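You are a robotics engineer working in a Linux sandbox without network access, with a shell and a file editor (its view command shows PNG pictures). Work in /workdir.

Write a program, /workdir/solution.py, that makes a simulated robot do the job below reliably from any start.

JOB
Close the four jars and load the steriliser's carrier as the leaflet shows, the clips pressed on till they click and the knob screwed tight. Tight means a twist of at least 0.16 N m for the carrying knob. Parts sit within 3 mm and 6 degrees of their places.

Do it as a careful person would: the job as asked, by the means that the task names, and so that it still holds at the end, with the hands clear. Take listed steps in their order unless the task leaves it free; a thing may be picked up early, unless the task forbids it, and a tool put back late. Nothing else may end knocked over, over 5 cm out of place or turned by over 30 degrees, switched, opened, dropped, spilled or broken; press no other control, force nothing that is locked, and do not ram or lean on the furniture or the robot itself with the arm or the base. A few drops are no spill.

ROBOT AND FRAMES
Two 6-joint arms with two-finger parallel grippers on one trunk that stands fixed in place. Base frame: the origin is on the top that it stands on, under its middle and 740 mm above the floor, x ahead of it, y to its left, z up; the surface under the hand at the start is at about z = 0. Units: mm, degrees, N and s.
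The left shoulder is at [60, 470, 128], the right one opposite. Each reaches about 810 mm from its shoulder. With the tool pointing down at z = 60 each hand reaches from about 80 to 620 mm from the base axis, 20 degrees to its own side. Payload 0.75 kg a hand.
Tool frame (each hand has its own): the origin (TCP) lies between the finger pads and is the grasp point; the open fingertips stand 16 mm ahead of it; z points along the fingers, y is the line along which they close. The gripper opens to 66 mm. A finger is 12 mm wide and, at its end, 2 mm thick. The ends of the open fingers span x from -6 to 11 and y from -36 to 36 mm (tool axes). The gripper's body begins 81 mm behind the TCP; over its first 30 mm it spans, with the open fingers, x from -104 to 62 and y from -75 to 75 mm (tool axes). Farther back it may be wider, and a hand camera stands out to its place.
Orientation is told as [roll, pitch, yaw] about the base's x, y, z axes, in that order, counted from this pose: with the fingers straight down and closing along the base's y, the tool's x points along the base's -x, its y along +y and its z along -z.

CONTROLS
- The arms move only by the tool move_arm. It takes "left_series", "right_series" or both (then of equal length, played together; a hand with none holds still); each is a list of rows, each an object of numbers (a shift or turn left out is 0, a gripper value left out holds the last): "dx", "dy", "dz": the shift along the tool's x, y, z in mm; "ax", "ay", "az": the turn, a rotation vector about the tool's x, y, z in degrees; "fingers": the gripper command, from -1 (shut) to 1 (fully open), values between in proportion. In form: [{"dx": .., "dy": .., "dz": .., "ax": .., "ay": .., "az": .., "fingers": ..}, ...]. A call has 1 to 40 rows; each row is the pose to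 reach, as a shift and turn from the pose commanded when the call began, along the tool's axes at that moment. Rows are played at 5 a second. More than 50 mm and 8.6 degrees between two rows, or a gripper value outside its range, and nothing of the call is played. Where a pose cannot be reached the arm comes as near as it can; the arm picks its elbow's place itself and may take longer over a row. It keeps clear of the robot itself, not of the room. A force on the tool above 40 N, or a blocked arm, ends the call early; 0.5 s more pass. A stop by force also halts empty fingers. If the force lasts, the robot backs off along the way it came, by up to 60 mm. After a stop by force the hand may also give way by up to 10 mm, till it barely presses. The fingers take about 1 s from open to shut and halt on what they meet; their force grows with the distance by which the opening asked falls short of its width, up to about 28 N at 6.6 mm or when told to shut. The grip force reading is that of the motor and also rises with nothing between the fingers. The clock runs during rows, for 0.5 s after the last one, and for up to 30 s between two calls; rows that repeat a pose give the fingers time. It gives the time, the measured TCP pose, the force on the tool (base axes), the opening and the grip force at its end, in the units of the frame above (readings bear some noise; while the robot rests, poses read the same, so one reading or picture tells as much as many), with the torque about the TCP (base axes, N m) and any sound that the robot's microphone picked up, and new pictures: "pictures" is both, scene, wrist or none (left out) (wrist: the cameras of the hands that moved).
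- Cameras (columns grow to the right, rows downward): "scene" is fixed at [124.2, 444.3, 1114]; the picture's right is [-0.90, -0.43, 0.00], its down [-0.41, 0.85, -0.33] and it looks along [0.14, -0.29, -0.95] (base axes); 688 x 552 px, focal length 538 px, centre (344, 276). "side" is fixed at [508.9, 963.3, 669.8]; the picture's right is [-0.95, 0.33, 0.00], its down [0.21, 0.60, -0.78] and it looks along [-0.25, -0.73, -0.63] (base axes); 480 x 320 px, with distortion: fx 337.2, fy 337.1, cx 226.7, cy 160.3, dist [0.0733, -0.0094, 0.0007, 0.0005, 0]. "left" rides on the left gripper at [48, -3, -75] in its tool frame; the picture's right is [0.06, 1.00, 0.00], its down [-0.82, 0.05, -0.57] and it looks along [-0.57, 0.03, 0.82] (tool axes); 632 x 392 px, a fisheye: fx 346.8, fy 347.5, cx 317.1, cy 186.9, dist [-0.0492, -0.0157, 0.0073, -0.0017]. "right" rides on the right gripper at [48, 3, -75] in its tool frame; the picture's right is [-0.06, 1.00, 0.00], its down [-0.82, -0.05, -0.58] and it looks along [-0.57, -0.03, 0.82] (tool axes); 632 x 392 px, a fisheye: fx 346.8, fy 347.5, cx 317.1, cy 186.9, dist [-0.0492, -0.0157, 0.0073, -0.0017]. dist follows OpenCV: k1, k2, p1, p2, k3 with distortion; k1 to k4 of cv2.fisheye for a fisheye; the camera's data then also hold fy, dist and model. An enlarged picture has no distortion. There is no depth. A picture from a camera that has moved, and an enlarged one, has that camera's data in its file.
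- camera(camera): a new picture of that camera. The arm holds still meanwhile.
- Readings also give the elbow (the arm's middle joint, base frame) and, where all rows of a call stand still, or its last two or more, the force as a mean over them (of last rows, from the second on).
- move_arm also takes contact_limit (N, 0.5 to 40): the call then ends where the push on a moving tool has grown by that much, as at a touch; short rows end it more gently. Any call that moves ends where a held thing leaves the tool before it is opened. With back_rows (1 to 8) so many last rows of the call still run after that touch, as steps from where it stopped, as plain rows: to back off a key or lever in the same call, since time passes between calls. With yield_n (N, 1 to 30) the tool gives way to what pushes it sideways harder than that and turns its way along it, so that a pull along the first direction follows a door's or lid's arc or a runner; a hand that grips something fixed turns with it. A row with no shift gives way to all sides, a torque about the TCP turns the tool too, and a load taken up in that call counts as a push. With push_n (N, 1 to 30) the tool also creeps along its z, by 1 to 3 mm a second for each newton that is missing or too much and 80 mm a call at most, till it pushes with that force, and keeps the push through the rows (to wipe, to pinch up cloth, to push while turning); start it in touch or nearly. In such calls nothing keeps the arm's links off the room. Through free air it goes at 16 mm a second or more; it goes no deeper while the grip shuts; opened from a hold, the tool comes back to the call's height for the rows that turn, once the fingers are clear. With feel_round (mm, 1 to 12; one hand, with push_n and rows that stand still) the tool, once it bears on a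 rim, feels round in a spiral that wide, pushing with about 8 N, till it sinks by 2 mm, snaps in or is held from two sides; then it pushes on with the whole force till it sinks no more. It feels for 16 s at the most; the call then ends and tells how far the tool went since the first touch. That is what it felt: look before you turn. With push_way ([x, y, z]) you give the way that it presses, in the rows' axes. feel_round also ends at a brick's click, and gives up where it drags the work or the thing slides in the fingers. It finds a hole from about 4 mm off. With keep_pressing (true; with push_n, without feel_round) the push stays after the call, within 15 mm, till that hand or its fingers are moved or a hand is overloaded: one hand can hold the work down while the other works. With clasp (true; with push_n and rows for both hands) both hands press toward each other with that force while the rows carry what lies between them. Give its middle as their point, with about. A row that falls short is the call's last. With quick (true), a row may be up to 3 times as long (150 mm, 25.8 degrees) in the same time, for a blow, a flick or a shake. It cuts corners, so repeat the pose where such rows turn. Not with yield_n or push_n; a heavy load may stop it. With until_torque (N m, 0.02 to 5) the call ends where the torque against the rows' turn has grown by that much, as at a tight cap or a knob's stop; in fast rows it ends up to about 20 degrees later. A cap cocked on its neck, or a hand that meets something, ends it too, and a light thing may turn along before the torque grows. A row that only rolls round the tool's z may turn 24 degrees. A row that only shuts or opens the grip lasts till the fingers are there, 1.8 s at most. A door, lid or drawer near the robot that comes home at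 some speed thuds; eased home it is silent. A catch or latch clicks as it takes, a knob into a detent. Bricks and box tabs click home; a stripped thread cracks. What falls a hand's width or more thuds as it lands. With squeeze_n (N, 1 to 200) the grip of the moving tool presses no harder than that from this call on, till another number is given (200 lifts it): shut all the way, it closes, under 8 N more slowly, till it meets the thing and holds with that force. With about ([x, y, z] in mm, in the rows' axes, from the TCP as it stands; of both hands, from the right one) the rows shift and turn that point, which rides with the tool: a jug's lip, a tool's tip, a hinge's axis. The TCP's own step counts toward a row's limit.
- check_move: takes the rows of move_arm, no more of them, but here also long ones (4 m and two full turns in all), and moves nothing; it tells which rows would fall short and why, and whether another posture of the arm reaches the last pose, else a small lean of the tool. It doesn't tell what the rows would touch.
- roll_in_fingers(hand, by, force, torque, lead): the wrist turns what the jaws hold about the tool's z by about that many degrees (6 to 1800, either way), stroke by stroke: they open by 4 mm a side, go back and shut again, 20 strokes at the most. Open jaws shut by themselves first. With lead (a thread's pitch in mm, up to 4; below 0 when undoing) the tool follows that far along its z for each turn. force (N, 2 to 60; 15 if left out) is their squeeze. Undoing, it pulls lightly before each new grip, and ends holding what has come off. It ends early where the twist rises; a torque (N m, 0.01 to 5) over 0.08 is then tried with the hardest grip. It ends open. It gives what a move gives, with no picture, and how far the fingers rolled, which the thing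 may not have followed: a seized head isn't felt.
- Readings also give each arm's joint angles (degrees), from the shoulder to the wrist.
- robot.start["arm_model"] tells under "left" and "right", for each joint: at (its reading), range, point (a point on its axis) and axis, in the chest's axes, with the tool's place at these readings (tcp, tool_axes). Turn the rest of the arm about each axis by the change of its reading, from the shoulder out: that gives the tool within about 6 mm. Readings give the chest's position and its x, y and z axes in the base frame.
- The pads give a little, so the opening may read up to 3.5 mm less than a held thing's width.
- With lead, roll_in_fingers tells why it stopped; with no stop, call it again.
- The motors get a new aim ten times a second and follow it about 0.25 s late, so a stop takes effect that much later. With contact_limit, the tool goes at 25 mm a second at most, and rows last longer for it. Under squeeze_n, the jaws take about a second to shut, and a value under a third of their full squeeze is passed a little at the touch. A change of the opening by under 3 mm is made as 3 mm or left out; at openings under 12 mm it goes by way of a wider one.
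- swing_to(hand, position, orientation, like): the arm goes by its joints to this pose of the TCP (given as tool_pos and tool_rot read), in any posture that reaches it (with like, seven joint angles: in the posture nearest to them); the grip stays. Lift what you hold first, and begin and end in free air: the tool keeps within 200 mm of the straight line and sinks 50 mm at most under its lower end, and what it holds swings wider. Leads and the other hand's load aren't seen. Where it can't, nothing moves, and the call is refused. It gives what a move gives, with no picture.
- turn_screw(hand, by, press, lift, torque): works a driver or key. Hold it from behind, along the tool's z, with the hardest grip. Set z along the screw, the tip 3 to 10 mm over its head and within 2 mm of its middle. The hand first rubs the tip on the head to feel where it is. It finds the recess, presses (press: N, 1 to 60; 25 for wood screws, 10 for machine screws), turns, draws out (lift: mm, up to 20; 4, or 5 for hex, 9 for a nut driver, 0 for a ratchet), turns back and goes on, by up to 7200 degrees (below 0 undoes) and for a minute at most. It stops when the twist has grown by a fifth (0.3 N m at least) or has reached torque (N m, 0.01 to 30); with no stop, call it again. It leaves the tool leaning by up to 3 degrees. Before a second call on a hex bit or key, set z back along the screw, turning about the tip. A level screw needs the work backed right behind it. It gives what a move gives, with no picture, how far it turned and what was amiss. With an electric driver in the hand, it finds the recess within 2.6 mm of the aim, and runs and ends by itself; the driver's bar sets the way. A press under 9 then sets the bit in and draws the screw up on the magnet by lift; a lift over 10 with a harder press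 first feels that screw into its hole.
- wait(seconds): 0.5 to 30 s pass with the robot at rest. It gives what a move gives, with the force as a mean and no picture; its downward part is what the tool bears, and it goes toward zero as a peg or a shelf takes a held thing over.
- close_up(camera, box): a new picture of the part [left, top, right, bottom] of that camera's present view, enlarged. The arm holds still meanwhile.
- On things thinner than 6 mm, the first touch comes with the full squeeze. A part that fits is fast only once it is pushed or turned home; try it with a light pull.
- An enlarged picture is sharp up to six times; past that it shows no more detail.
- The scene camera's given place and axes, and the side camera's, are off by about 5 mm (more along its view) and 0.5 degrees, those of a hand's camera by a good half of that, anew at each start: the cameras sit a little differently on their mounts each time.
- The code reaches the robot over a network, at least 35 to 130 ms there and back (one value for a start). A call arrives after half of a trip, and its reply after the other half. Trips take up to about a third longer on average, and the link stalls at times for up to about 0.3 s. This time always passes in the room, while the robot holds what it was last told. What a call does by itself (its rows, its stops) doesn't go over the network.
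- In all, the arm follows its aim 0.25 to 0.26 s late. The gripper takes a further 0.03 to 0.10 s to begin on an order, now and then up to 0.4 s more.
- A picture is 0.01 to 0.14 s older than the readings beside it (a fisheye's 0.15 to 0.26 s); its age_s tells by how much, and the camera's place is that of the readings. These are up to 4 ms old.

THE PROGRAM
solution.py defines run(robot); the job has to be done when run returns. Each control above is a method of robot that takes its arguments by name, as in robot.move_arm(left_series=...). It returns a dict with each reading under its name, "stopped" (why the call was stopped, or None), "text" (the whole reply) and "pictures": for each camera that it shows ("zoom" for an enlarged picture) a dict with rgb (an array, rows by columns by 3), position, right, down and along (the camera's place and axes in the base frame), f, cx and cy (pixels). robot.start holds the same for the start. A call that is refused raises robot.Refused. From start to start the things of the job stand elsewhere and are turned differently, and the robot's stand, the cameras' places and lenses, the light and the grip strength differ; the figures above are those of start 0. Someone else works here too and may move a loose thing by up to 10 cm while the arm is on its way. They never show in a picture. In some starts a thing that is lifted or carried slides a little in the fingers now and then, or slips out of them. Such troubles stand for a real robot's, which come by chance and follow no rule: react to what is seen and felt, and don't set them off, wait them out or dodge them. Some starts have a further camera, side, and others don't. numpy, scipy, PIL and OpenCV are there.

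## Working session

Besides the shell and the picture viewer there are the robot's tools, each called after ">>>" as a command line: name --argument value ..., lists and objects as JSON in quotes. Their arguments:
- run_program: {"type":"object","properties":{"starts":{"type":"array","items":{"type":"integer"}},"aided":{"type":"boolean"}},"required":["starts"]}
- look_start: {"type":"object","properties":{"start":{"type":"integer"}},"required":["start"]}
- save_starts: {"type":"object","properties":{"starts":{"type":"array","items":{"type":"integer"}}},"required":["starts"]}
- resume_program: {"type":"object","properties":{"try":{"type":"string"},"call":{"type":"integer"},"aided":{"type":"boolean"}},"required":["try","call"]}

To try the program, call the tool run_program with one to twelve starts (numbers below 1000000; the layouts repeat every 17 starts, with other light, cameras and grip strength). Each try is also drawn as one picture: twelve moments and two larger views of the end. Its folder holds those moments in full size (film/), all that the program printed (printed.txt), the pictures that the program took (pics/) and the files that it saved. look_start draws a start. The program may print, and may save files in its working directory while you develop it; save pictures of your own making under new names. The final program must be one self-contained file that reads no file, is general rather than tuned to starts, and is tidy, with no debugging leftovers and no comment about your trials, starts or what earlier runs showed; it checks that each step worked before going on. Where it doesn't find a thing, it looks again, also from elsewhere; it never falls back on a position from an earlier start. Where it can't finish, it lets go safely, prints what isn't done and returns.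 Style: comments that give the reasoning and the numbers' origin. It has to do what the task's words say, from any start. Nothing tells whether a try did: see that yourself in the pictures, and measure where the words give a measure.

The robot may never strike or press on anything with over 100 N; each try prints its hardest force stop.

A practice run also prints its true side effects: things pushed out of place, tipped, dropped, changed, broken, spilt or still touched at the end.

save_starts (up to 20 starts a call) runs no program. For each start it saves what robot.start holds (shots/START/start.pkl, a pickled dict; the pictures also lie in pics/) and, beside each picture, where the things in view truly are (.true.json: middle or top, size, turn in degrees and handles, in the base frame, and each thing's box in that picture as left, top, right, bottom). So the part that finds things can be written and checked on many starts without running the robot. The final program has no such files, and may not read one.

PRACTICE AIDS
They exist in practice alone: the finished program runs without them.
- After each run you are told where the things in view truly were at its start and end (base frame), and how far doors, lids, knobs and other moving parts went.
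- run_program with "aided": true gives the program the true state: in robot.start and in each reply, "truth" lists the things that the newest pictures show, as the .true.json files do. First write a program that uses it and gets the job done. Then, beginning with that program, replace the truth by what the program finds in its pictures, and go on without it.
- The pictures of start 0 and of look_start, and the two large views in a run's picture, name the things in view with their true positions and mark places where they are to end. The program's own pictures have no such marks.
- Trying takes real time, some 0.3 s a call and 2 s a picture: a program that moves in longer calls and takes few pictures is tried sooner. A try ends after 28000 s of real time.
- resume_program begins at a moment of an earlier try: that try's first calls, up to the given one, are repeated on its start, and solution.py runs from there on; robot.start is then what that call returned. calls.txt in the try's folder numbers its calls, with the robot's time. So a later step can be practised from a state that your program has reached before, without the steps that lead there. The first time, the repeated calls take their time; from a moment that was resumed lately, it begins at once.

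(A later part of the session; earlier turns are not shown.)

```bash
cd /workdir && cat src/c_arm.py && cat dev/sub.py
```

```text
# ---------------------------------------------------------------------------------------------
# Arms
# ---------------------------------------------------------------------------------------------

# Link lengths and joint ranges as robot.start["arm_model"] gives them. Joints are counted here so
# that both arms share one chain; MIRROR turns them into the left arm's readings.
SHOULDERS = {"left": shift(60, 470, 128), "right": shift(60, -470, 128)}
MIRROR = {"left": np.array([-1, 1, 1, -1, 1, -1]), "right": np.ones(6)}
ELBOW_OFFSET, UPPER_ARM, FOREARM, HAND_LENGTH = 59.55, 300.0, 300.0, 200.0
ELBOW_CRANK = np.degrees(np.arctan2(ELBOW_OFFSET, UPPER_ARM))      # the elbow's reading with the arm straight
FINGERS_DOWN = turn("y", 180)       # the tool pose that reads as roll = pitch = yaw = 0
FULL_OPENING = 66.0

# The joints are kept some degrees inside their ranges, which leaves room for the lead of the aim.
# The elbow is also kept from stretching out and the wrist from straightening, where a small move
# of the tool takes a large one of the joints.
JOINT_LOW = np.array([-165, -95, 26, -160, 14, -166])
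JOINT_HIGH = np.array([165, 64, 168, 160, 120, 166])

STIFFNESS = np.array([1.5, 4.6, 4.2, 1.5, 3.0, 1.5])    # N m per degree, from pressing on the table

# Rough link masses (kg). They only give the shape of the gravity load; its effect is learnt.
UPPER_ARM_MASS, FOREARM_MASS, HAND_MASS = 0.8, 0.95, 1.1
MOST_LOAD = 12.0    # N m of these; with 0.8 more the shoulder's motor no longer raises a jar


def chain(joints):
    """The poses of the upper arm, forearm and tool, seen from the shoulder."""
    q = np.moveaxis(np.asarray(joints, float), -1, 0)
    upper = turn("z", q[0]) @ turn("y", q[1])
    fore = upper @ shift(ELBOW_OFFSET, 0, UPPER_ARM) @ turn("y", q[2] - 90)
    wrist = fore @ shift(FOREARM) @ turn("x", q[3]) @ turn("y", q[4]) @ turn("x", q[5])
    return upper, fore, wrist @ shift(HAND_LENGTH) @ turn("y", 90)


def solve_chain(tool):
    """The joints, elbow up and wrist bent down, for tool poses seen from the shoulder.

    Out of reach the elbow comes out straight, which JOINT_LOW rules out.
    """
    wrist = tool[..., :3, 3] - HAND_LENGTH * tool[..., :3, 2]
    upper = np.hypot(ELBOW_OFFSET, UPPER_ARM)
    bend = np.arccos(np.clip((length(wrist) ** 2 - upper ** 2 - FOREARM ** 2) / (2 * upper * FOREARM), -1, 1))
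    rise = (np.arctan2(length(wrist[..., :2]), wrist[..., 2])
            - np.arctan2(FOREARM * np.sin(bend), upper + FOREARM * np.cos(bend)))
    waist, shoulder, elbow = bearing(wrist), np.degrees(rise) - ELBOW_CRANK, np.degrees(bend) + ELBOW_CRANK
    rest = turn("y", 90 - shoulder - elbow) @ turn("z", -waist) @ tool @ turn("y", -90)
    hand = np.degrees([np.arctan2(rest[..., 1, 0], -rest[..., 2, 0]),
                       np.arccos(np.clip(rest[..., 0, 0], -1, 1)),
                       np.arctan2(rest[..., 0, 1], rest[..., 0, 2])])
    return np.stack([waist, shoulder, elbow, *hand], -1)


def gravity_load(joints):
    """The torque (N m) that the arm's own weight puts on each joint."""
    upper, fore, tool = chain(joints)
    elbow, wrist = fore[..., :3, 3], tool[..., :3, 3] - HAND_LENGTH * tool[..., :3, 2]
    hand = wrist + 0.42 * HAND_LENGTH * tool[..., :3, 2]
    forearm = 0.4 * elbow + 0.6 * wrist
    on_wrist = HAND_MASS * (hand - wrist)
    on_elbow = HAND_MASS * (hand - elbow) + FOREARM_MASS * (forearm - elbow)
    on_shoulder = HAND_MASS * hand + FOREARM_MASS * forearm + UPPER_ARM_MASS * 0.7 * elbow
    pitch_axis = (fore @ turn("x", np.asarray(joints)[..., 3]))[..., :3, 1]
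    levers = [(on_shoulder, upper[..., :3, 1]), (on_elbow, upper[..., :3, 1]),
              (on_wrist, fore[..., :3, 0]), (on_wrist, pitch_axis)]
    loads = [np.sum(np.cross(lever, [0, 0, -9.81e-3]) * axis, -1) for lever, axis in levers]
    return np.stack([0 * loads[0], *loads, 0 * loads[0]], -1)


def jacobian(joints):
    """The tool's shift and turn (rows) for one degree of each joint (columns)."""
    return gap(chain(joints + 0.01 * np.eye(6))[2], chain(joints)[2]).T / 0.01


def resample(path, pace, gentle=False):
    """A path of joints in even steps of the tool, with short ones at its ends if gentle."""
    tools = chain(path)[2]
    steps = gap(tools[1:], tools[:-1])
    # A row may be 50 mm or 8.6 degrees long, so a degree counts for 5.8 mm. The drag of a nearly
    # straight elbow reads as a large force on the tool, so there its degrees count for much more.
    bend = np.radians(np.clip((path[1:, 2] + path[:-1, 2]) / 2 - ELBOW_CRANK, 12, 90))
    # A shoulder that is close to its limit rises only slowly.
    strain = np.clip(gravity_load(path[1:])[:, 1] - MOST_LOAD + 2.5, 0, 3.5)
    sizes = [length(steps[:, :3]), 5.8 * length(steps[:, 3:]), 2.5 * np.abs(np.diff(path[:, 2])) / np.sin(bend) ** 2,
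             -13 * strain * np.diff(path[:, 1])]
    way = np.cumsum([0, *np.max(sizes, 0) + 1e-6])
    ends = [0.2, 0.55] if gentle and way[-1] > 3 * pace else []
    marks = np.cumsum([0, *ends, *np.ones(int(way[-1] / pace - 2 * sum(ends)) + 1), *ends[::-1]])
    return np.transpose([np.interp(marks / marks[-1], way / way[-1], joint) for joint in path.T])


class Lead:
    """How far each joint's aim must lie beyond the place where the joint is to come to rest.

    A soft joint hangs under its load and stops short by its friction, which grows with the load
    and depends on the side that it comes from. A Kalman filter learns these three parts, and a
    fourth that holds only nearby, from every free move.
    """

    # Rows that are repeated scatter by this much at the tool (mm and degrees).
    SCATTER = np.array([0.8, 0.8, 1.4, 0.2, 0.2, 0.15])

    def __init__(self):
        # First guesses, from stepping each joint to and fro.
        self.weights = grid([0], [0.15] * 6, [0], [0])
        self.weights[1:3] = [-0.1, 0.3, 0.04, 0], [-0.09, 0.15, 0.04, 0]
        self.weights[3:5, 0] = -0.45, -0.25
        self.doubt = np.diag(np.tile([0.08, 0.12, 0.04, 0.1], 6) ** 2)

    @staticmethod
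    def terms(joints, sides):
        load = gravity_load(joints)
        return np.stack([load, sides, sides * np.abs(load), np.ones_like(load)], -1)

    def expect(self, joints, sides):
        return np.sum(self.terms(joints, sides) * self.weights, -1)

    def learn(self, joints, sides, lead, travel, scatter=1.0):
        drift = min(0.01 + 0.003 * travel, 0.08)
        self.doubt += np.diag(np.tile([0, drift / 5, 0, drift], 6) ** 2)
        moved = sides != 0
        terms = (np.eye(6)[:, :, None] * self.terms(joints, sides)).reshape(6, 24)[moved]
        scatter = (np.linalg.pinv(jacobian(joints)) * self.SCATTER * scatter)[moved]
        noise = scatter @ scatter.T + 0.03 ** 2 * np.eye(len(scatter))
        gain = self.doubt @ terms.T @ np.linalg.inv(terms @ self.doubt @ terms.T + noise)
        self.weights += (gain @ (lead[moved] - terms @ self.weights.ravel())).reshape(6, 4)
        self.doubt -= gain @ terms @ self.doubt


class Arm:
    """One arm with its hand camera. Joints are always those that the motors read."""

    # The readings' error, found by calibration: an offset and a flex under load (degrees per N m)
    # for each joint, then shift and turn of the shoulder and of the camera on the hand.
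    OFFSET, FLEX, BASE, MOUNT = slice(0, 6), slice(6, 12), slice(12, 18), slice(18, 24)
    # What this make of arm has in common, and how far one arm may differ from that.
    USUAL = np.array([0, -0.1, 0.25, 0, 0, 0, 0, 0, -0.06, -0.08, -0.02, 0, *[0] * 12])
    SPREAD = np.array([1, 0.6, 0.6, 3, 3, 3, 0.01, 0.03, 0.07, 0.07, 0.07, 0.01,
                       10, 10, 2, 0.3, 0.3, 0.3, 3, 3, 3, 0.35, 0.35, 0.35])

    def __init__(self, robot, side):
        self.robot, self.side = robot, side
        self.lens = View(robot.start["pictures"][side])
        self.mount = inverse(self.read_pose(robot.start)) @ self.lens.pose
        self.errors = self.USUAL.copy()
        self.lead = Lead()
        self.aim = None         # the commanded joints; None while they are not known
        self.goal = None        # the joints at which it was last to settle
        self.sides = None       # and the sense in which each of them came there
        self.heard = ""         # the sounds during its moves
        self.barred = []        # postures at which it has stopped short of its own body
        self.take(robot.start)

    # ----- where the arm is

    def read_pose(self, reply):
        pose = shift(*reply[self.side + "_tool_pos"])
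        pose[:3, :3] = Rotation.from_euler("xyz", reply[self.side + "_tool_rot"], degrees=True).as_matrix()
        return pose @ FINGERS_DOWN

    def read_joints(self, pose):
        return solve_chain(inverse(SHOULDERS[self.side]) @ pose)

    def take(self, reply):
        self.reply = reply
        self.joints = self.read_joints(self.read_pose(reply))
        self.opening = reply[self.side + "_grip_width"]
        self.heard += reply.get("heard") or ""
        # A row that falls short is not told as a stop, but it ends the call all the same.
        self.stopped = "a row was out of reach" if "out of reach" in reply.get("text", "") else reply.get("stopped")
        if self.stopped and "robot's body" in reply["text"]:
            self.barred.append(self.joints)

    def links(self, joints, errors=None):
        """The true poses of the upper arm, forearm and tool for these joint readings."""
        errors = self.errors if errors is None else errors
        true = joints + errors[..., self.OFFSET] + errors[..., self.FLEX] * gravity_load(joints)
        base = SHOULDERS[self.side] @ to_pose(errors[..., self.BASE])
        return [base @ link for link in chain(true)]

    def tool(self, joints=None):
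        return self.links(self.joints if joints is None else joints)[2]

    def camera(self, joints, errors=None):
        errors = self.errors if errors is None else errors
        return self.links(joints, errors)[2] @ nudge(self.mount, errors[..., self.MOUNT])

    def solve(self, tool):
        """The joint readings at which the tool truly has this pose."""
        base = SHOULDERS[self.side] @ to_pose(self.errors[self.BASE])
        joints = solve_chain(inverse(base) @ tool) - self.errors[self.OFFSET]
        return joints - self.errors[self.FLEX] * gravity_load(joints)

    def allows(self, joints):
        able = np.all((joints >= JOINT_LOW) & (joints <= JOINT_HIGH), -1)
        for posture in self.barred:
            able = able & np.any(np.abs(joints - posture) > [8, 8, 8, 20, 20, 30], -1)
        return able

    def without_fingers(self, view, opening):
        levels = [16, -20, -58]
        spans = np.transpose([*finger_outline(opening, levels), levels])
        corners = np.vstack([grid(span[:2], span[2:4], span[4:]) for span in spans])
        view = view.at(self.camera(self.joints))
        for side in (1, -1):
            view.hide(apply(self.tool(), corners * [1, side, 1]), 0.02 * view.focal[0])
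        return view

    def picture(self, points=None, margin=25):
        """An enlarged picture of these points, or else the whole view, with the fingers masked."""
        self.take(self.robot.wait(seconds=0.5))     # the picture is up to 0.26 s old
        if points is None:
            shot = self.robot.camera(camera=self.side)["pictures"][self.side]
        else:
            box = self.lens.at(self.camera(self.joints)).box_round(points, margin, 1.0)
            shot = self.robot.close_up(camera=self.side, box=box)["pictures"]["zoom"]
        return self.without_fingers(View(shot), self.opening)

    # ----- moving

    def swing(self, aim):
        """Set the joints' aims outright. Rows meet their pose only to about 1 mm; this repeats to 0.3."""
        pose = SHOULDERS[self.side] @ chain(aim)[2]
        angles = Rotation.from_matrix((pose @ FINGERS_DOWN)[:3, :3]).as_euler("xyz", degrees=True)
        like = np.insert(aim * MIRROR[self.side], 2, 0.0)
        try:
            self.take(self.robot.swing_to(hand=self.side, position=pose[:3, 3].tolist(),
                                          orientation=angles.tolist(), like=like.tolist()))
        except self.robot.Refused:
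            if self.aim is None:
                raise Trouble(f"the {self.side} arm cannot take up its aim") from None
            self.send(resample(np.array([self.aim, aim]), 6)[1:])
        self.aim = None if self.stopped else aim
        return self.stopped

    def anchor(self):
        """Make the commanded pose known: rows are relative to it, and a stop changes it."""
        aim = self.joints + self.lead.expect(self.joints, np.zeros(6))
        self.swing(aim)
        self.aim = aim

    def send(self, aims, fingers=None, **options):
        """Play one row for each aim. Tells why the robot stopped early, if it did."""
        tools = chain(np.vstack([self.aim, aims]))[2]
        rows = [dict(zip(("dx", "dy", "dz", "ax", "ay", "az"), row.tolist()))
                for row in to_six(inverse(tools[0]) @ tools[1:])]
        if fingers is not None:
            rows = [dict(row, fingers=fingers) for row in rows]
        try:
            self.take(self.robot.move_arm(**{self.side + "_series": rows}, **options))
        except self.robot.Refused as refusal:
            self.aim = None
            raise Trouble(f"a move of the {self.side} arm was refused: {refusal}") from None
        self.aim = None if self.stopped else aims[-1]
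        return self.stopped

    def follow(self, path, pace=40.0, learn=True, **options):
        """Run along a path of joints, at about pace mm a row, with each joint's lead added."""
        if self.aim is None:
            self.anchor()
        path = resample(np.vstack([self.joints, path]), pace, gentle=True)
        sides = np.zeros_like(path)
        for i in range(1, len(path)):
            # A joint that has next to no way left is not worth turning back.
            needed = np.abs(path[i - 1:] - path[i - 1]).max(0) > 0.05
            sides[i] = np.where(needed, np.sign(path[i] - path[i - 1]), sides[i - 1])
        aims = np.vstack([self.aim, (path + self.lead.expect(path, sides))[1:]])
        # Where a joint turns back its lead jumps, which can make a row too long.
        aims = np.vstack([resample(aims[i:i + 2], 47)[1:] for i in range(len(aims) - 1)] + [aims[-1]])
        # Calls are short enough for their turn to stay under half a circle.
        for part in np.array_split(aims, (len(aims) - 1) // 22 + 1):
            if self.send(part, **options):
                return self.stopped
        if learn:
            # Only a joint that has come a fair way from one side shows its friction.
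            sides = sides[-1] * (np.abs(path[-4:] - path[-1]).max(0) > 0.25)
            self.learn(sides, np.abs(path[-1] - path[0]).sum())
        return None

    def learn(self, sides, travel, scatter=1.0):
        """Learn from the lead that a move has left. Beyond 3.5 degrees it is no friction, but an obstacle."""
        lead = self.aim - self.joints
        if np.abs(lead - self.lead.expect(self.joints, sides)).max() > 1.5: log('SURPRISE',lead-self.lead.expect(self.joints, sides),self.joints)  # DEV
        if np.abs(lead - self.lead.expect(self.joints, sides)).max() > 3.5:
            self.anchor()
            raise Trouble(f"the {self.side} arm is held up")
        self.lead.learn(self.joints, sides, lead, travel, scatter)

    def go(self, path, pace=40.0):
        """Follow a path through free air."""
        stopped = self.follow(path, pace)
        if stopped:
            raise Trouble(f"the {self.side} arm was stopped: {stopped}")

    def line(self, tool):
        """The joints along the straight line from the tool's present pose to this one."""
        start = self.tool()
        return self.solve(nudge(start, np.linspace(0, 1, 9)[1:, None] * gap(tool, start)))

    def settle(self, tool, point, away, within, tries=6):
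        """Bring a point that rides with the tool to its place, coming from the direction away.

        Tiny corrections are lost in the joints' friction, so each try backs every joint off by
        about half a degree and comes in afresh, with the lead learnt from the try before.
        """
        self.goal = self.solve(tool)
        back = self.solve(nudge(tool, [*(7 * away), 0, 0, 0])) - self.goal
        back[[0, 3]] = 0.4, -0.6    # waist and forearm roll, in the senses that cancel at the tool
        back = np.copysign(np.maximum(np.abs(back), 0.4), back)
        for done in range(tries):
            for joints in (self.goal + back, self.goal):
                way = joints - self.joints
                self.sides = np.sign(way)
                self.swing(joints + self.lead.expect(joints, self.sides))
                self.check_free(self.tool(joints), point, 9)
                self.learn(self.sides * (np.abs(way) > 0.2), np.abs(way).sum(), 0.4)
            log('  settle',self.miss(tool, point))  # DEV
            if length(self.miss(tool, point) / within) < 1 + 0.12 * done:
                break

    def check_free(self, tool, point, lag):
        if self.stopped or length(self.miss(tool, point)) > lag:
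            raise Trouble(f"the {self.side} hand has met something")

    def advance(self, tool, catch_up=False):
        """Go on from where the arm has settled. In free air it may also catch up what it lags."""
        start, self.goal = self.joints if catch_up else self.goal, self.solve(tool)
        before = self.lead.expect(start, self.sides)
        self.sides = np.where(np.abs(self.goal - start) > 0.15, np.sign(self.goal - start), self.sides)
        return self.swing(self.aim + self.goal - start + self.lead.expect(self.goal, self.sides) - before)

    def bear_down(self, force):
        """Add this much (N) to the downward push. Only aiming lower would push outward as well."""
        torques = -force * jacobian(self.joints)[2] * np.degrees(1e-3)
        return self.swing(self.aim + torques / STIFFNESS)

    def roll(self, by, pace, **options):
        """Turn the last joint alone, by pace degrees a row."""
        angles = np.linspace(0, by, int(abs(by) / pace) + 2)[1:]
        return self.send(self.aim + angles[:, None] * np.eye(6)[5], **options)

    def miss(self, tool, point):
        """How far a point that rides with the tool is from where this pose would have it."""
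        return (apply(self.tool(), [point]) - apply(tool, [point]))[0]

    def set_fingers(self, opening, squeeze=200):
        for _ in range(2):      # a stop by force halts the fingers too
            if self.aim is None:
                self.anchor()
            if not self.send(np.tile(self.aim, (3, 1)), float(2 * opening / FULL_OPENING - 1), squeeze_n=squeeze):
                break


def sub(f,a,b,n=1):
    f='/workdir/src/'+f
    s=open(f).read();assert s.count(a)>=1,(f,a);open(f,'w').write(s.replace(a,b) if n==0 else s.replace(a,b,n))
def cut(f,a,b,new):
    f='/workdir/src/'+f
    s=open(f).read();i=s.index(a);j=s.index(b,i) if b else len(s);open(f,'w').write(s[:i]+new+s[j:])
```

```bash
cd /workdir && cat src/d_room.py && cat /tmp/t25.py && cat dev/lib.py
```

```text
# ---------------------------------------------------------------------------------------------
# Keeping clear of things
# ---------------------------------------------------------------------------------------------

def block(x, y, top, radius=0.0, half=(0.0, 0.0), yaw=0.0, wall=np.inf):
    """An obstacle that stands on the table: a rectangle widened by a radius, up to a height.

    With a wall of finite thickness it is hollow.
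    """
    return np.array([x, y, yaw, *half, radius, wall, top], float)


# The trunk's pole and foot and the arms' feet, measured in the scene pictures, and the space behind
# the pole, which the robot keeps its arms out of.
ROBOT_BLOCKS = [block(0, 0, 1200, 25), block(0, 0, 60, 55), block(-130, 0, 1200, 40, (50, 80))] + [
    part for y in (470, -470) for part in (block(60, y, 25, 105), block(60, y, 180, 80))]


def finger_outline(opening, levels):
    """For each level (tool z) the finger's span in x and its inner and outer y.

    Measured in close-ups that one hand took of the other: the fingers are wedges whose inner
    faces part by 4 degrees toward the hand.
    """
    half = opening / 2
    return (np.interp(levels, [-58, -40, 16], [-26, -18.7, -1.7]),
            np.interp(levels, [-58, -20, 16], [29, 16, 8.2]),
            half + np.interp(levels, [-80, 16], [7, 0]),
            half + np.interp(levels, [-60, -20, 16], [28, 15.2, 1.85]))


def hand_balls(opening):
    """Balls (x, y, z, radius) in the tool frame that cover the hand, margin included.

    The margin grows from the fingertips, which the hand camera guides, to the hand's body.
    """
    levels = np.array([16, 9, 0, -10, -22, -34, -46, -58, -70])
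    balls = [grid(np.linspace(left, right, 3 if z > -5 else 5), [-outer, -inner, inner, outer], z,
                  np.interp(z, [-58, 16], [3.5, 0.8]))
             for z, left, right, inner, outer in zip(levels, *finger_outline(opening, levels))]
    balls += [grid([-18, 0, 18], np.linspace(-66, 66, 9), [-92], [15]),        # the fingers' rail
              grid([34, 50], [0], [-85], [17]),                                # the camera
              grid([-101, -88, -72], [-11, 11], [-110, -132], [18]),           # the box opposite it
              grid([0], [0], [-135, -165, -200], [48])]                        # motor and wrist
    return np.vstack(balls)


def behind_tips(balls):
    return balls[balls[:, 2] <= 0]


def carried(pose, balls):
    """Balls taken along by a pose, or by each pose of a stack."""
    centres = apply(pose, balls[:, :3])
    return np.concatenate([centres, np.broadcast_to(balls[:, 3:], centres.shape[:-1] + (1,))], -1)


def beside(x, y, obstacle):
    """How far these places are from a block, seen from above; below 0 inside it."""
    middle_x, middle_y, yaw, half_x, half_y, rounding, wall, _ = obstacle
    cos, sin = np.cos(np.radians(yaw)), np.sin(np.radians(yaw))
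    u = np.abs(cos * (x - middle_x) + sin * (y - middle_y)) - half_x
    v = np.abs(cos * (y - middle_y) - sin * (x - middle_x)) - half_y
    outside = np.hypot(np.maximum(u, 0), np.maximum(v, 0)) + np.minimum(np.maximum(u, v), 0) - rounding
    return np.maximum(outside, -outside - wall)


def clearance(balls, blocks, enough=40.0):
    """The least gap between each set of balls and the blocks or the table, up to enough."""
    x, y, z, radius = np.moveaxis(balls, -1, 0)
    gaps = np.minimum(z - radius, enough)
    for obstacle in blocks:
        middle_x, middle_y, _, half_x, half_y, rounding, _, top = obstacle
        span = np.hypot(half_x, half_y) + rounding + enough + radius.max(initial=0)
        if x.size and x.min() - span < middle_x < x.max() + span and y.min() - span < middle_y < y.max() + span:
            near = (z - radius < top + enough) & (np.abs(x - middle_x) < span) & (np.abs(y - middle_y) < span)
            aside, above = beside(x[near], y[near], obstacle), z[near] - top
            outside = np.hypot(np.maximum(aside, 0), np.maximum(above, 0))
            gaps[near] = np.minimum(gaps[near], outside + np.minimum(np.maximum(aside, above), 0) - radius[near])
    return gaps.min(-1)


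def arm_clearance(arm, joints, balls, blocks, enough=40.0):
    """The clearance of the forearm, and of balls that ride with the tool, at each posture."""
    _, fore, tool = arm.links(joints)
    forearm = grid(np.linspace(0, 270, 10), [0], [0], [38])
    return clearance(np.concatenate([carried(tool, balls), carried(fore, forearm)], -2), blocks, enough)


def travel(joints):
    """The length of a joint move, in steps of 2 degrees of the arm or 6 of the wrist."""
    return np.max(np.abs(joints) / [2, 2, 2, 6, 6, 6], -1)


def between(*postures):
    return np.vstack([np.linspace(a, b, int(travel(b - a)) + 2)[1:] for a, b in zip(postures, postures[1:])])


def lowest(tool, balls):
    return np.min(apply(tool, balls[:, :3])[..., 2] - balls[:, 3], -1)


def ways_out(arm, joints, balls):
    """The posture itself, and others that are lifted to various heights, drawn in and swung aside."""
    height, reach, aside = grid([110, 175, 225, 280], [600, 380], [0, -8, 8]).T
    tool = arm.tool(joints)
    rise = np.maximum(height - lowest(tool, balls), 0)
    wrist = tool[:3, 3] - HAND_LENGTH * tool[:3, 2] - SHOULDERS[arm.side][:3, 3]
    room = np.minimum(reach, np.sqrt(np.maximum(595 ** 2 - (wrist[2] + rise) ** 2, 1)))     # 595: the elbow's limit
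    pull = wrist[:2, None] * (np.minimum(1, room / length(wrist[:2])) - 1)
    lifted = arm.solve(shift(*pull, rise) @ tool)
    lifted[np.abs(lifted - joints)[:, [3, 5]].max(1) > 60, 3:] = joints[3:]     # rather than flip the wrist
    lifted[:, 0] += aside
    # A stretched arm cannot rise without drawing in, unless it lets the hand tip up with it.
    tipped = joints - grid([0], [7, 14, 24], [0, -8], [0], [0], [0])
    return np.vstack([joints, np.clip([*lifted, *tipped], JOINT_LOW, JOINT_HIGH)])


def route(arm, goal, balls, blocks):
    """A path to the goal posture: straight if that is free, else up, across and down."""
    ends = np.array([arm.joints, goal])
    tips, floors, gaps = arm.tool(ends)[:, :3, 3], lowest(arm.tool(ends), balls), arm_clearance(arm, ends, balls, blocks)

    def risk(path):
        # On the way the arm trails its path by a centimetre or two, so it needs 28 mm, and it stays
        # above a jar's height in case one has been moved. Near the ends it only has to gain room.
        tools = arm.tool(path)
        far = length(tools[..., None, :3, 3] - tips)
        need = np.minimum(28, np.min(gaps + 0.15 * far, -1) - 1)
        short = (need - arm_clearance(arm, path, balls, blocks)) / np.maximum(need, 2)
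        low = np.minimum(95, np.min(floors + 0.6 * far, -1) - 25) - lowest(tools, balls)
        return np.where(short.max(-1) < 0.7, 60 * short.max(-1).clip(0) + low.max(-1).clip(0), np.inf)

    if risk(between(*ends)) == 0:
        return between(*ends)
    outs, ins = (ways_out(arm, end, balls) for end in ends)
    out_costs, in_costs = (travel(ways - end) + risk(np.linspace(end, ways, 16, axis=1))
                           for end, ways in zip(ends, (outs, ins)))
    bounds = out_costs[:, None] + travel(outs[:, None] - ins) + in_costs
    best, least = None, np.inf
    for i, j in zip(*np.unravel_index(np.argsort(bounds, None), bounds.shape)):
        if bounds[i, j] >= least:
            break
        cost = bounds[i, j] + risk(between(outs[i], ins[j]))
        if cost < least:
            best, least = between(ends[0], outs[i], ins[j], goal), cost
    if best is None:
        raise Trouble(f"no free way for the {arm.side} arm")
    return best


exec(open('/workdir/dev/lib.py').read())
import re
from multiprocessing import Pool
def truth(*a): pass
LOG=[]
def log(*a): LOG.append(a)
what=sys.argv[1]
def job_(run):
    out=[]
    if not os.path.exists(f'/workdir/runs/{run}/views.pkl'): return out
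    L=open(f'/workdir/runs/{run}/out.txt').read().splitlines();seen=set()
    for i,l in enumerate(L):
        e=re.match(r'\[(\d+)\] EXAMINE (.*?) \[([^\]]*)\].*score (\S+) \[([^\]]*)\]',l)
        if not e or what not in e[2] or e[1] in seen: continue
        seen.add(e[1]);call=int(e[1])
        if run=='040_start262' and call>450: continue
        snaps=[s for s in sorted(glob.glob(f'/workdir/runs/{run}/s*.snap')) if int(s[-9:-5])<=call]
        job=loadsnap(snaps[-1]);kind=[k for k in KINDS if k.name==e[2]][0]
        job.things=[t for t in job.things if t.kind is not kind]
        V=[v for c,v,p,_ in views(run,call,call)][:2]
        job.two_views=lambda thing:V
        th=Thing(kind,np.eye(4));th.pose=shift(*(np.array(e[3].split(),float)-th.middle)[:2])
        ok=job.examine(th)
        out.append(f'{run} {call} {e[2]} old {e[4]} new {ok} {LOG[-1][5]} {th.middle.round()} lean {lean(th.pose):.0f} | {L[i+1][6:90] if "truth" in L[i+1] else ""}')
    return out
runs=sorted(os.path.basename(r) for r in glob.glob('/workdir/runs/03[7-9]_*')+glob.glob('/workdir/runs/04*_*'))
with Pool(2) as P:
    for o in P.imap(job_,runs):
        for l in o: print(l)
import pickle,glob,sys,time,os
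from PIL import Image
exec(''.join(open(f).read() for f in sorted(glob.glob('/workdir/src/[a-z]_*.py'))))
np.set_printoptions(suppress=True,precision=2,linewidth=220)
def load(d): return pickle.load(open(d+'/rec.pkl','rb'))
def rpy(p,r):
    T=shift(*p);T[:3,:3]=Rotation.from_euler('xyz',r,degrees=True).as_matrix();return T@FINGERS_DOWN
def dots(view,P,im=None,sc=1,col=(255,0,0),r=1):
    if im is None: im=cv2.resize(view.rgb,None,fx=sc,fy=sc,interpolation=cv2.INTER_CUBIC)
    sc=im.shape[1]/view.rgb.shape[1]
    for u in view.pixels(P):
        if np.all(np.abs(u)<5000): cv2.circle(im,(int((u[0]+.5)*sc*8-4),int((u[1]+.5)*sc*8-4)),int(8*r),col,-1,cv2.LINE_AA,3)
    return im
def sheet(ims,f,cols,w=None):
    if w: ims=[cv2.resize(i,(w,int(i.shape[0]*w/i.shape[1])),interpolation=cv2.INTER_AREA) for i in ims]
    H=max(i.shape[0] for i in ims);W=max(i.shape[1] for i in ims);o=np.zeros((H*((len(ims)-1)//cols+1),W*cols,3),np.uint8)
    for k,i in enumerate(ims): o[k//cols*H:k//cols*H+i.shape[0],k%cols*W:k%cols*W+i.shape[1]]=i if i.ndim==3 else i[...,None]
    Image.fromarray(o).save(f)
def stitched(S):
    v=View(S['scene']);big=np.zeros((552*3,688*3,3),np.uint8);c=v.centre*3
    for t in S['tiles']:
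        w=View(t);k=3*v.focal[0]/w.focal[0];x,y=np.rint((c-k*w.centre)/3).astype(int).clip(0)
        g=v.rgb[y:y+184,x:x+229].mean()/w.rgb.mean()
        cv2.warpAffine(np.clip(w.rgb*g,0,255).astype(np.uint8),np.array([[k,0,c[0]-k*w.centre[0]],[0,k,c[1]-k*w.centre[1]]]),big.shape[1::-1],big,cv2.INTER_LINEAR,cv2.BORDER_TRANSPARENT)
    return View(dict(S['scene'],rgb=big,f=v.focal[0]*3,cx=c[0],cy=c[1]))
def log(*a): print(*a)
SAVE={}
def views(run,lo=0,hi=1e9):
    out=[]
    def each():
        if not os.path.exists(f'/workdir/runs/{run}/views.pkl'): yield from load('/workdir/runs/'+run)[2]['views'];return
        with open(f'/workdir/runs/{run}/views.pkl','rb') as f:
            while f.peek(1): yield pickle.load(f)
    for call,d,pose,pil in each():
        if not lo<=call<=hi: continue
        v=object.__new__(View);v.__dict__.update(d);v.rgb=cv2.imdecode(d['rgb'],1);v.layers={}
        v.hidden=np.unpackbits(d['hidden'])[:v.rgb.shape[0]*v.rgb.shape[1]].reshape(v.rgb.shape[:2])>0
        out.append((call,v,pose,pil))
    return out
import json
def pic(f):
    d=json.load(open(f+'.json'));d['rgb']=np.array(Image.open(f+'.png').convert('RGB'));return d
def loadsnap(f):
    class U(pickle.Unpickler):
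        def persistent_load(s,p): return None if p[0]=='robot' else globals()[p[1]] if p[0]=='class' else (lambda k:HANDLING[k] if p[0]=='handling' else k)(next(k for k in KINDS if k.name==p[1]))
    job=U(open(f,'rb')).load()
    for v in [job.scene]+[a.lens for a in job.arms]: v.layers={}
    return job
def show(*a,**k): pass
def unpack(d):
    v=object.__new__(View);v.__dict__.update(d);v.rgb=cv2.imdecode(d['rgb'],1);v.layers={}
    v.hidden=np.unpackbits(d['hidden'])[:v.rgb.shape[0]*v.rgb.shape[1]].reshape(v.rgb.shape[:2])>0
    return v
```

```bash
cd /workdir && cat src/g_find.py
```

```text
# ---------------------------------------------------------------------------------------------
# Finding things anywhere on the table
# ---------------------------------------------------------------------------------------------
# Colour proposes places, and the fit of the edges decides. Colours are first balanced so that the
# table has this one, which takes out each camera's cast and brightness.
TABLE_COLOUR = np.array([122.0, 138.0, 144.0])
PLAN_STEP = 2.0
PLAN_X, PLAN_Y = np.arange(-60, 860, PLAN_STEP), np.arange(-780, 780, PLAN_STEP)


def close_to(values, wanted, width):
    return np.exp(-0.5 * ((values - wanted) / width) ** 2)


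def has_hue(wanted, width, vivid=0.42):
    """The hue counts in full from the saturation vivid on."""
    def cue(colours):
        hue, saturation, _ = cv2.split(cv2.cvtColor(colours, cv2.COLOR_RGB2HSV))
        return close_to(wrap(hue - wanted), 0, width) * np.clip(1.4 * saturation / vivid - 0.4, 0, 1)
    return cue


def has_tint(red, blue, width):
    """For pale things: red and blue are given as parts of green."""
    def cue(colours):
        r, g, b = cv2.split(colours + 4)
        return close_to(r / g, red, width) * close_to(b / g, blue, width)
    return cue


def is_bright(colours):
    return np.clip((brightness(colours) - 148) / 25, 0, 1)


def is_dark(colours):
    return np.clip((100 - colours.mean(-1)) / 35, 0, 1)


def is_rough(colours):
    """Bare steel mirrors the table's colour, and shows only by its glints and shadows."""
    smooth = cv2.medianBlur(colours.clip(0, 255).astype(np.uint8), 21)
    return np.clip(length(colours - smooth) / 30 - 0.3, 0, 1)


class Rest:
    """A way to lie: the pose over the middle of the thing's patch of colour, that patch's height,
    and the turns about the upright that look different."""

    def __init__(self, pose, height, turns=np.arange(0, 360, 8)):
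        self.pose, self.height, self.turns = pose, height, turns


class Kind:
    """What the things of one sort look like, and how they may lie.

    cue rates colours, and patch is the ring (inner and outer radius) that it fills. The rests in
    fallen, and fallen_cue, are only for a thing that may have slipped from the fingers. A thing
    counts as seen when its cue and its edges reach the first two numbers in enough. The third is
    for the edges in a close look, where chance fits do worse, but mirroring steel and glass too.
    """

    def __init__(self, name, count, shape, cue, patch, enough, rests, fallen=(), fallen_cue=None, spread=12, step=2):
        self.name, self.count, self.shape, self.cue, self.patch = name, count, shape, cue, patch
        self.enough, self.rests, self.fallen, self.fallen_cue = enough, rests, fallen, fallen_cue or cue
        self.spread, self.step = spread, step
        self.points = np.vstack([[0, 0, 0], shape.edges[:, POINT]])


def upright(height, turns=(0,)):
    return Rest(np.eye(4), height, turns)


def overturned(angle, middle, height):
    """The pose of a thing that is tipped over, with this point of its axis at this height."""
    return shift(0, 0, height) @ turn("y", angle) @ shift(0, 0, -middle)


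# The flange is wider than the body, so a jar on its side lifts its mouth by 2 degrees.
JAR_ON_SIDE = Rest(overturned(87.8, 40, 27.2), 45)
LID_ON_EDGE, LID_OVERTURNED = Rest(overturned(90, 11, 28.5), 12), Rest(overturned(180, 17, 0), 12, [0])
KNOB_ON_SIDE = Rest(overturned(90, 22, 18), 28)
CLIP_ON_SIDE = Rest(shift(0, 0, 7) @ turn("x", 90) @ shift(0, 0, 6), 7)
CLIP_ON_LEGS = Rest(shift(0, 0, 23.4), 7, np.arange(0, 180, 8))
WOOD = has_hue(33, 12)

LEAFLET = Kind("leaflet", 1, LEAFLET_SHAPE, is_bright, (0, 210), (0.1, 0.4),
               [Rest(shift(-70), 60, np.arange(-15, 16, 3))], spread=112, step=8)
CARRIER = Kind("carrier", 1, CARRIER_SHAPE, has_tint(1.02, 0.98, 0.05), (0, 105), (0.3, 0.5, 0.5),
               [upright(16, np.arange(0, 90, 3))])
STAND = Kind("stand", 1, stand_shape(), WOOD, (0, 40), (0.6, 0.6), [upright(25, np.arange(0, 90, 6))])
RACK = Kind("rack", 1, RACK_SHAPE, WOOD, (0, 170), (0.06, 0.5), [upright(6, np.arange(0, 180, 4))], spread=96, step=8)
SEAL = Kind("seal", 4, seal_shape(), has_hue(16, 9), (22, 29), (0.35, 0.6, 0.48), [Rest(shift(0, 0, 16), 20)],
            [Rest(np.eye(4), 3)])
# The fruit is vivid in the open mouth, and dull through the glass of a jar that has fallen over.
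JARS = [Kind(name + " jar", 1, JAR_SHAPE, has_hue(hue, width), (0, 25), (0.25, 0.35, 0.36), [upright(45), JAR_ON_SIDE],
             [Rest(overturned(180, 81, 0), 45, [0])], has_hue(hue, width, dull))
        for name, hue, width, dull in (("cherry", 358, 14, 0.25), ("bean", 100, 22, 0.16),
                                       ("mirabelle", 47, 10, 0.4), ("damson", 282, 25, 0.1))]
LID = Kind("lid", 4, LID_SHAPE, has_tint(0.92, 0.95, 0.04), (0, 28), (0.25, 0.6, 0.6), [upright(12)],
           [LID_OVERTURNED, LID_ON_EDGE])
KNOB = Kind("knob", 1, KNOB_SHAPE, is_dark, (0, 18), (0.6, 0.55, 0.55), [upright(28)],
            [Rest(overturned(180, 33, 0), 28, [0]), KNOB_ON_SIDE])
THERMOMETER = Kind("thermometer", 1, THERMOMETER_SHAPE, has_hue(4, 12), (0, 9), (0.4, 0.6, 0.56),
                   [Rest(shift(0, 0, 6), 185, [0])], [Rest(overturned(89.5, 177, 8.5), 10, np.arange(0, 360, 2))])
CLIP = Kind("clip", 4, clip_shape(), is_rough, (0, 34), (0.19, 0.57, 0.48), [CLIP_ON_SIDE, CLIP_ON_LEGS],
            [Rest(shift(0, 0, 10.4) @ turn("x", 180), 7, np.arange(0, 180, 8))])
# Big and plain things come first, since what they cover is left out when looking for the rest.
KINDS = [CARRIER, LEAFLET, STAND, SEAL, RACK, *JARS, LID, KNOB, THERMOMETER, CLIP]


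class Thing:
    def __init__(self, kind, pose):
        self.kind, self.pose = kind, pose

    @property
    def points(self):
        return apply(self.pose, self.kind.points)

    @property
    def middle(self):
        return (self.points.min(0) + self.points.max(0)) / 2

    def near(self, other, distance):
        return length(self.middle - other.middle) < distance

    def shape_from(self, eye):
        end_on = abs(unit(eye - self.middle) @ self.pose[:3, 2]) > 0.75
        return FLANGE_SHAPE if self.kind in JARS and end_on else self.kind.shape

    def blocks(self):
        yaw, top = bearing(self.pose[:3, 0]), self.points[:, 2].max()
        if self.kind is CARRIER:
            (x, y, _), tube = apply(self.pose, [[0, 0, 0], [0, TUBE_Y, 0]])
            return [block(x, y, FLOOR, 107), block(x, y, RIM_TOP, 107, wall=4.1), block(*tube[:2], TUBE_TOP, 11.2),
                    block(x, y, WASHER_TOP, 9), block(x, y, STUD_TOP, 4),
                    *(block(*ring[:2, 3], RING_TOP, 29.8, wall=1.9) for ring in self.pose @ RINGS)]
        if self.kind is LEAFLET:    # steps that cover its slope and its back leg
            return [block(*apply(self.pose, [[150 + front / 2, 0, 0]])[0, :2], (front + 15) * 1.73, 0,
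                          (150 - front / 2, 212), yaw) for front in range(0, 150, 15)]
        if self.kind is SEAL and lean(self.pose) < 10:
            ring, tab = apply(self.pose, [[0, 0, 0], [34, 0, 0]])
            return [block(*ring[:2], top, 28.6), block(*tab[:2], top, 7)]
        if self.kind in (*JARS, LID, KNOB, THERMOMETER) and lean(self.pose) < 10:
            return [block(*self.middle[:2], top, np.ptp(self.points[:, 0]) / 2)]
        centre, size, angle = cv2.minAreaRect(self.points[:, :2].astype(np.float32))
        return [block(*centre, 16 if self.kind is RACK else top, 0, np.divide(size, 2), angle)]


def plan_view(view, height):
    """The balanced colours on a level plane, seen from above, and where the picture shows them."""
    def make():
        pixels = view.pixels(grid(PLAN_X, PLAN_Y, [height])).reshape(len(PLAN_X), len(PLAN_Y), 2)
        soft = view.layer("soft", lambda: cv2.GaussianBlur(view.colours, (0, 0), 1.0))
        colours, shown = cv2.remap(soft, pixels.astype(np.float32), None, cv2.INTER_LINEAR), view.shows(pixels)
        middle = shown & (np.abs(PLAN_X - 330) < 280)[:, None] & (np.abs(PLAN_Y) < 580)
        bluer = colours[middle] if middle.any() else TABLE_COLOUR[None]
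        bluer = bluer[bluer[:, 2] - bluer[:, 0] >= np.median(bluer[:, 2] - bluer[:, 0])]
        return (colours * TABLE_COLOUR / np.median(bluer, 0)).astype(np.float32), shown, pixels
    return view.layer(("plan", height), make)


def off_table(view):
    """For each place of the plan, how far it lies beyond the table's edge; below 0 on the table."""
    def make():
        colours, shown, _ = plan_view(view, 0)
        bare = shown & (has_tint(0.887, 1.042, 0.05)(colours) > 0.3) & (colours[..., 1] > 80)
        wide = cv2.morphologyEx(bare.astype(np.uint8), cv2.MORPH_OPEN, np.ones((13, 13)))
        outline = np.zeros_like(wide)
        if wide.any():
            cv2.fillConvexPoly(outline, cv2.convexHull(cv2.findNonZero(wide)), 1)
        beyond = PLAN_STEP * (ndimage.distance_transform_edt(1 - outline) - ndimage.distance_transform_edt(outline))
        robot = np.min([beside(PLAN_X[:, None], PLAN_Y, part) for part in ROBOT_BLOCKS], 0)
        return np.where(robot > 5, beyond, np.inf)
    return view.layer("table", make)


def patches(kind, cue, view, cover, height):
    """The places where the kind's colour makes its patch at this height, and how clearly it does."""
    inner, outer = kind.patch
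    colours, _, pixels = plan_view(view, height)
    span = np.arange(-(outer + 20) // PLAN_STEP, (outer + 20) // PLAN_STEP + 1) * PLAN_STEP
    radius = np.hypot(span[:, None], span)
    patch = (radius >= inner) & (radius <= outer)
    round_it = (radius < inner - 6) | (np.abs(radius - outer - 12) < 6)
    # A tall thing may lean out over the edge, while the floor's pattern would pass for low ones.
    free = cover.shows(pixels) & (off_table(view) < min(20, 3 * height - 30))
    rating = cv2.filter2D(cue(colours).astype(np.float32) * free, -1, patch / patch.sum() - round_it / round_it.sum()) * free
    peaks = np.argwhere((rating == ndimage.maximum_filter(rating, outer)) & (rating > kind.enough[0]))
    return [(PLAN_X[i], PLAN_Y[j], rating[i, j]) for i, j in peaks[np.argsort(-rating[tuple(peaks.T)])][:3 * kind.count]]


def search(kind, view, others, fallen=False):
    """The things of this kind that the view may show beside the others, the surest first.

    Each comes with the margin by which its edges fit better than they have to.
    """
    rests, cue = ([*kind.rests, *kind.fallen], kind.fallen_cue) if fallen else (kind.rests, kind.cue)
    cover = view.at(view.pose)
    for other in others:
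        if {kind, other.kind} not in ({SEAL, RACK}, {THERMOMETER, STAND}):
            cover.hide(other.points, 4 * view.scale(other.pose))
    found = []
    for height in {rest.height for rest in rests}:
        for x, y, clearness in patches(kind, cue, view, cover, height):
            fits = {rest: locate(kind.shape, cover, shift(x, y) @ turn("z", rest.turns) @ rest.pose,
                                 [3 * kind.step, 3 * kind.step, 6, 0.4, 0.4, 10], kind.spread, kind.step)
                    for rest in rests if rest.height == height}
            rest = max(fits, key=lambda rest: fits[rest].score + 0.08 * (rest is rests[0]))
            # Its height is better known from how it rests than from its size in the picture.
            fit, sight = fits[rest], fits[rest].pose[:3, 3] - view.eye
            thing = Thing(kind, shift(*(sight * (rest.pose[2, 3] - fit.pose[2, 3]) / sight[2])) @ fit.pose)
            thing.cue, thing.score, thing.seen = clearness, fit.score, fit.seen  # DEV
            found.append((thing, fit.score - kind.enough[1] - (fit.seen < 0.45), fit.score + 0.3 * clearness))
    view.layers = {"table": off_table(view)}      # the others are large, and few are needed twice
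    found.sort(key=lambda entry: (entry[1] < 0, -entry[2]))
    return [(thing, margin) for i, (thing, margin, _) in enumerate(found)
            if not any(thing.near(better, 25) for better, _, _ in found[:i])]


def tab_turn(view, pose):
    """The turn that brings a seal's tab to where the picture shows the ring's colour beside the ring."""
    angles = np.arange(-180, 180)
    ring, tabs = (view.pixels(apply(pose @ turn("z", angles), grid(*spans, [2.5])))
                  for spans in (([25.8], [0]), ([32, 35, 38], [-4, -2, 0, 2, 4])))
    hue = np.median(cv2.cvtColor(view.sample(view.colours, ring), cv2.COLOR_RGB2HSV)[..., 0])
    filled = np.mean(has_hue(hue, 6)(view.sample(view.colours, tabs)) * view.shows(tabs), 1)
    return angles[ndimage.gaussian_filter1d(filled, 2, mode="wrap").argmax()] if filled.max() > 0.5 else 0


def ways_to_lie(thing, levels, tips):
    """The poses at this thing's place: in each of its rests, on each level, and leaning by the tips."""
    kind = thing.kind
    rested = np.vstack([turn("z", rest.turns) @ rest.pose for rest in (*kind.rests, *kind.fallen)])
    poses = np.vstack([rested, *(turn("z", around) @ turn("y", tip) @ turn("z", -around) @ rested
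                                 for tip in tips for around in range(0, 360, 45))])
    points = apply(poses, kind.points[::5])
    low, high = points.min(1), points.max(1)
    aside = thing.middle[:2] - (low + high)[:, :2] / 2
    return np.vstack([shift(*aside.T, level - low[:, 2]) @ poses for level in levels])
```

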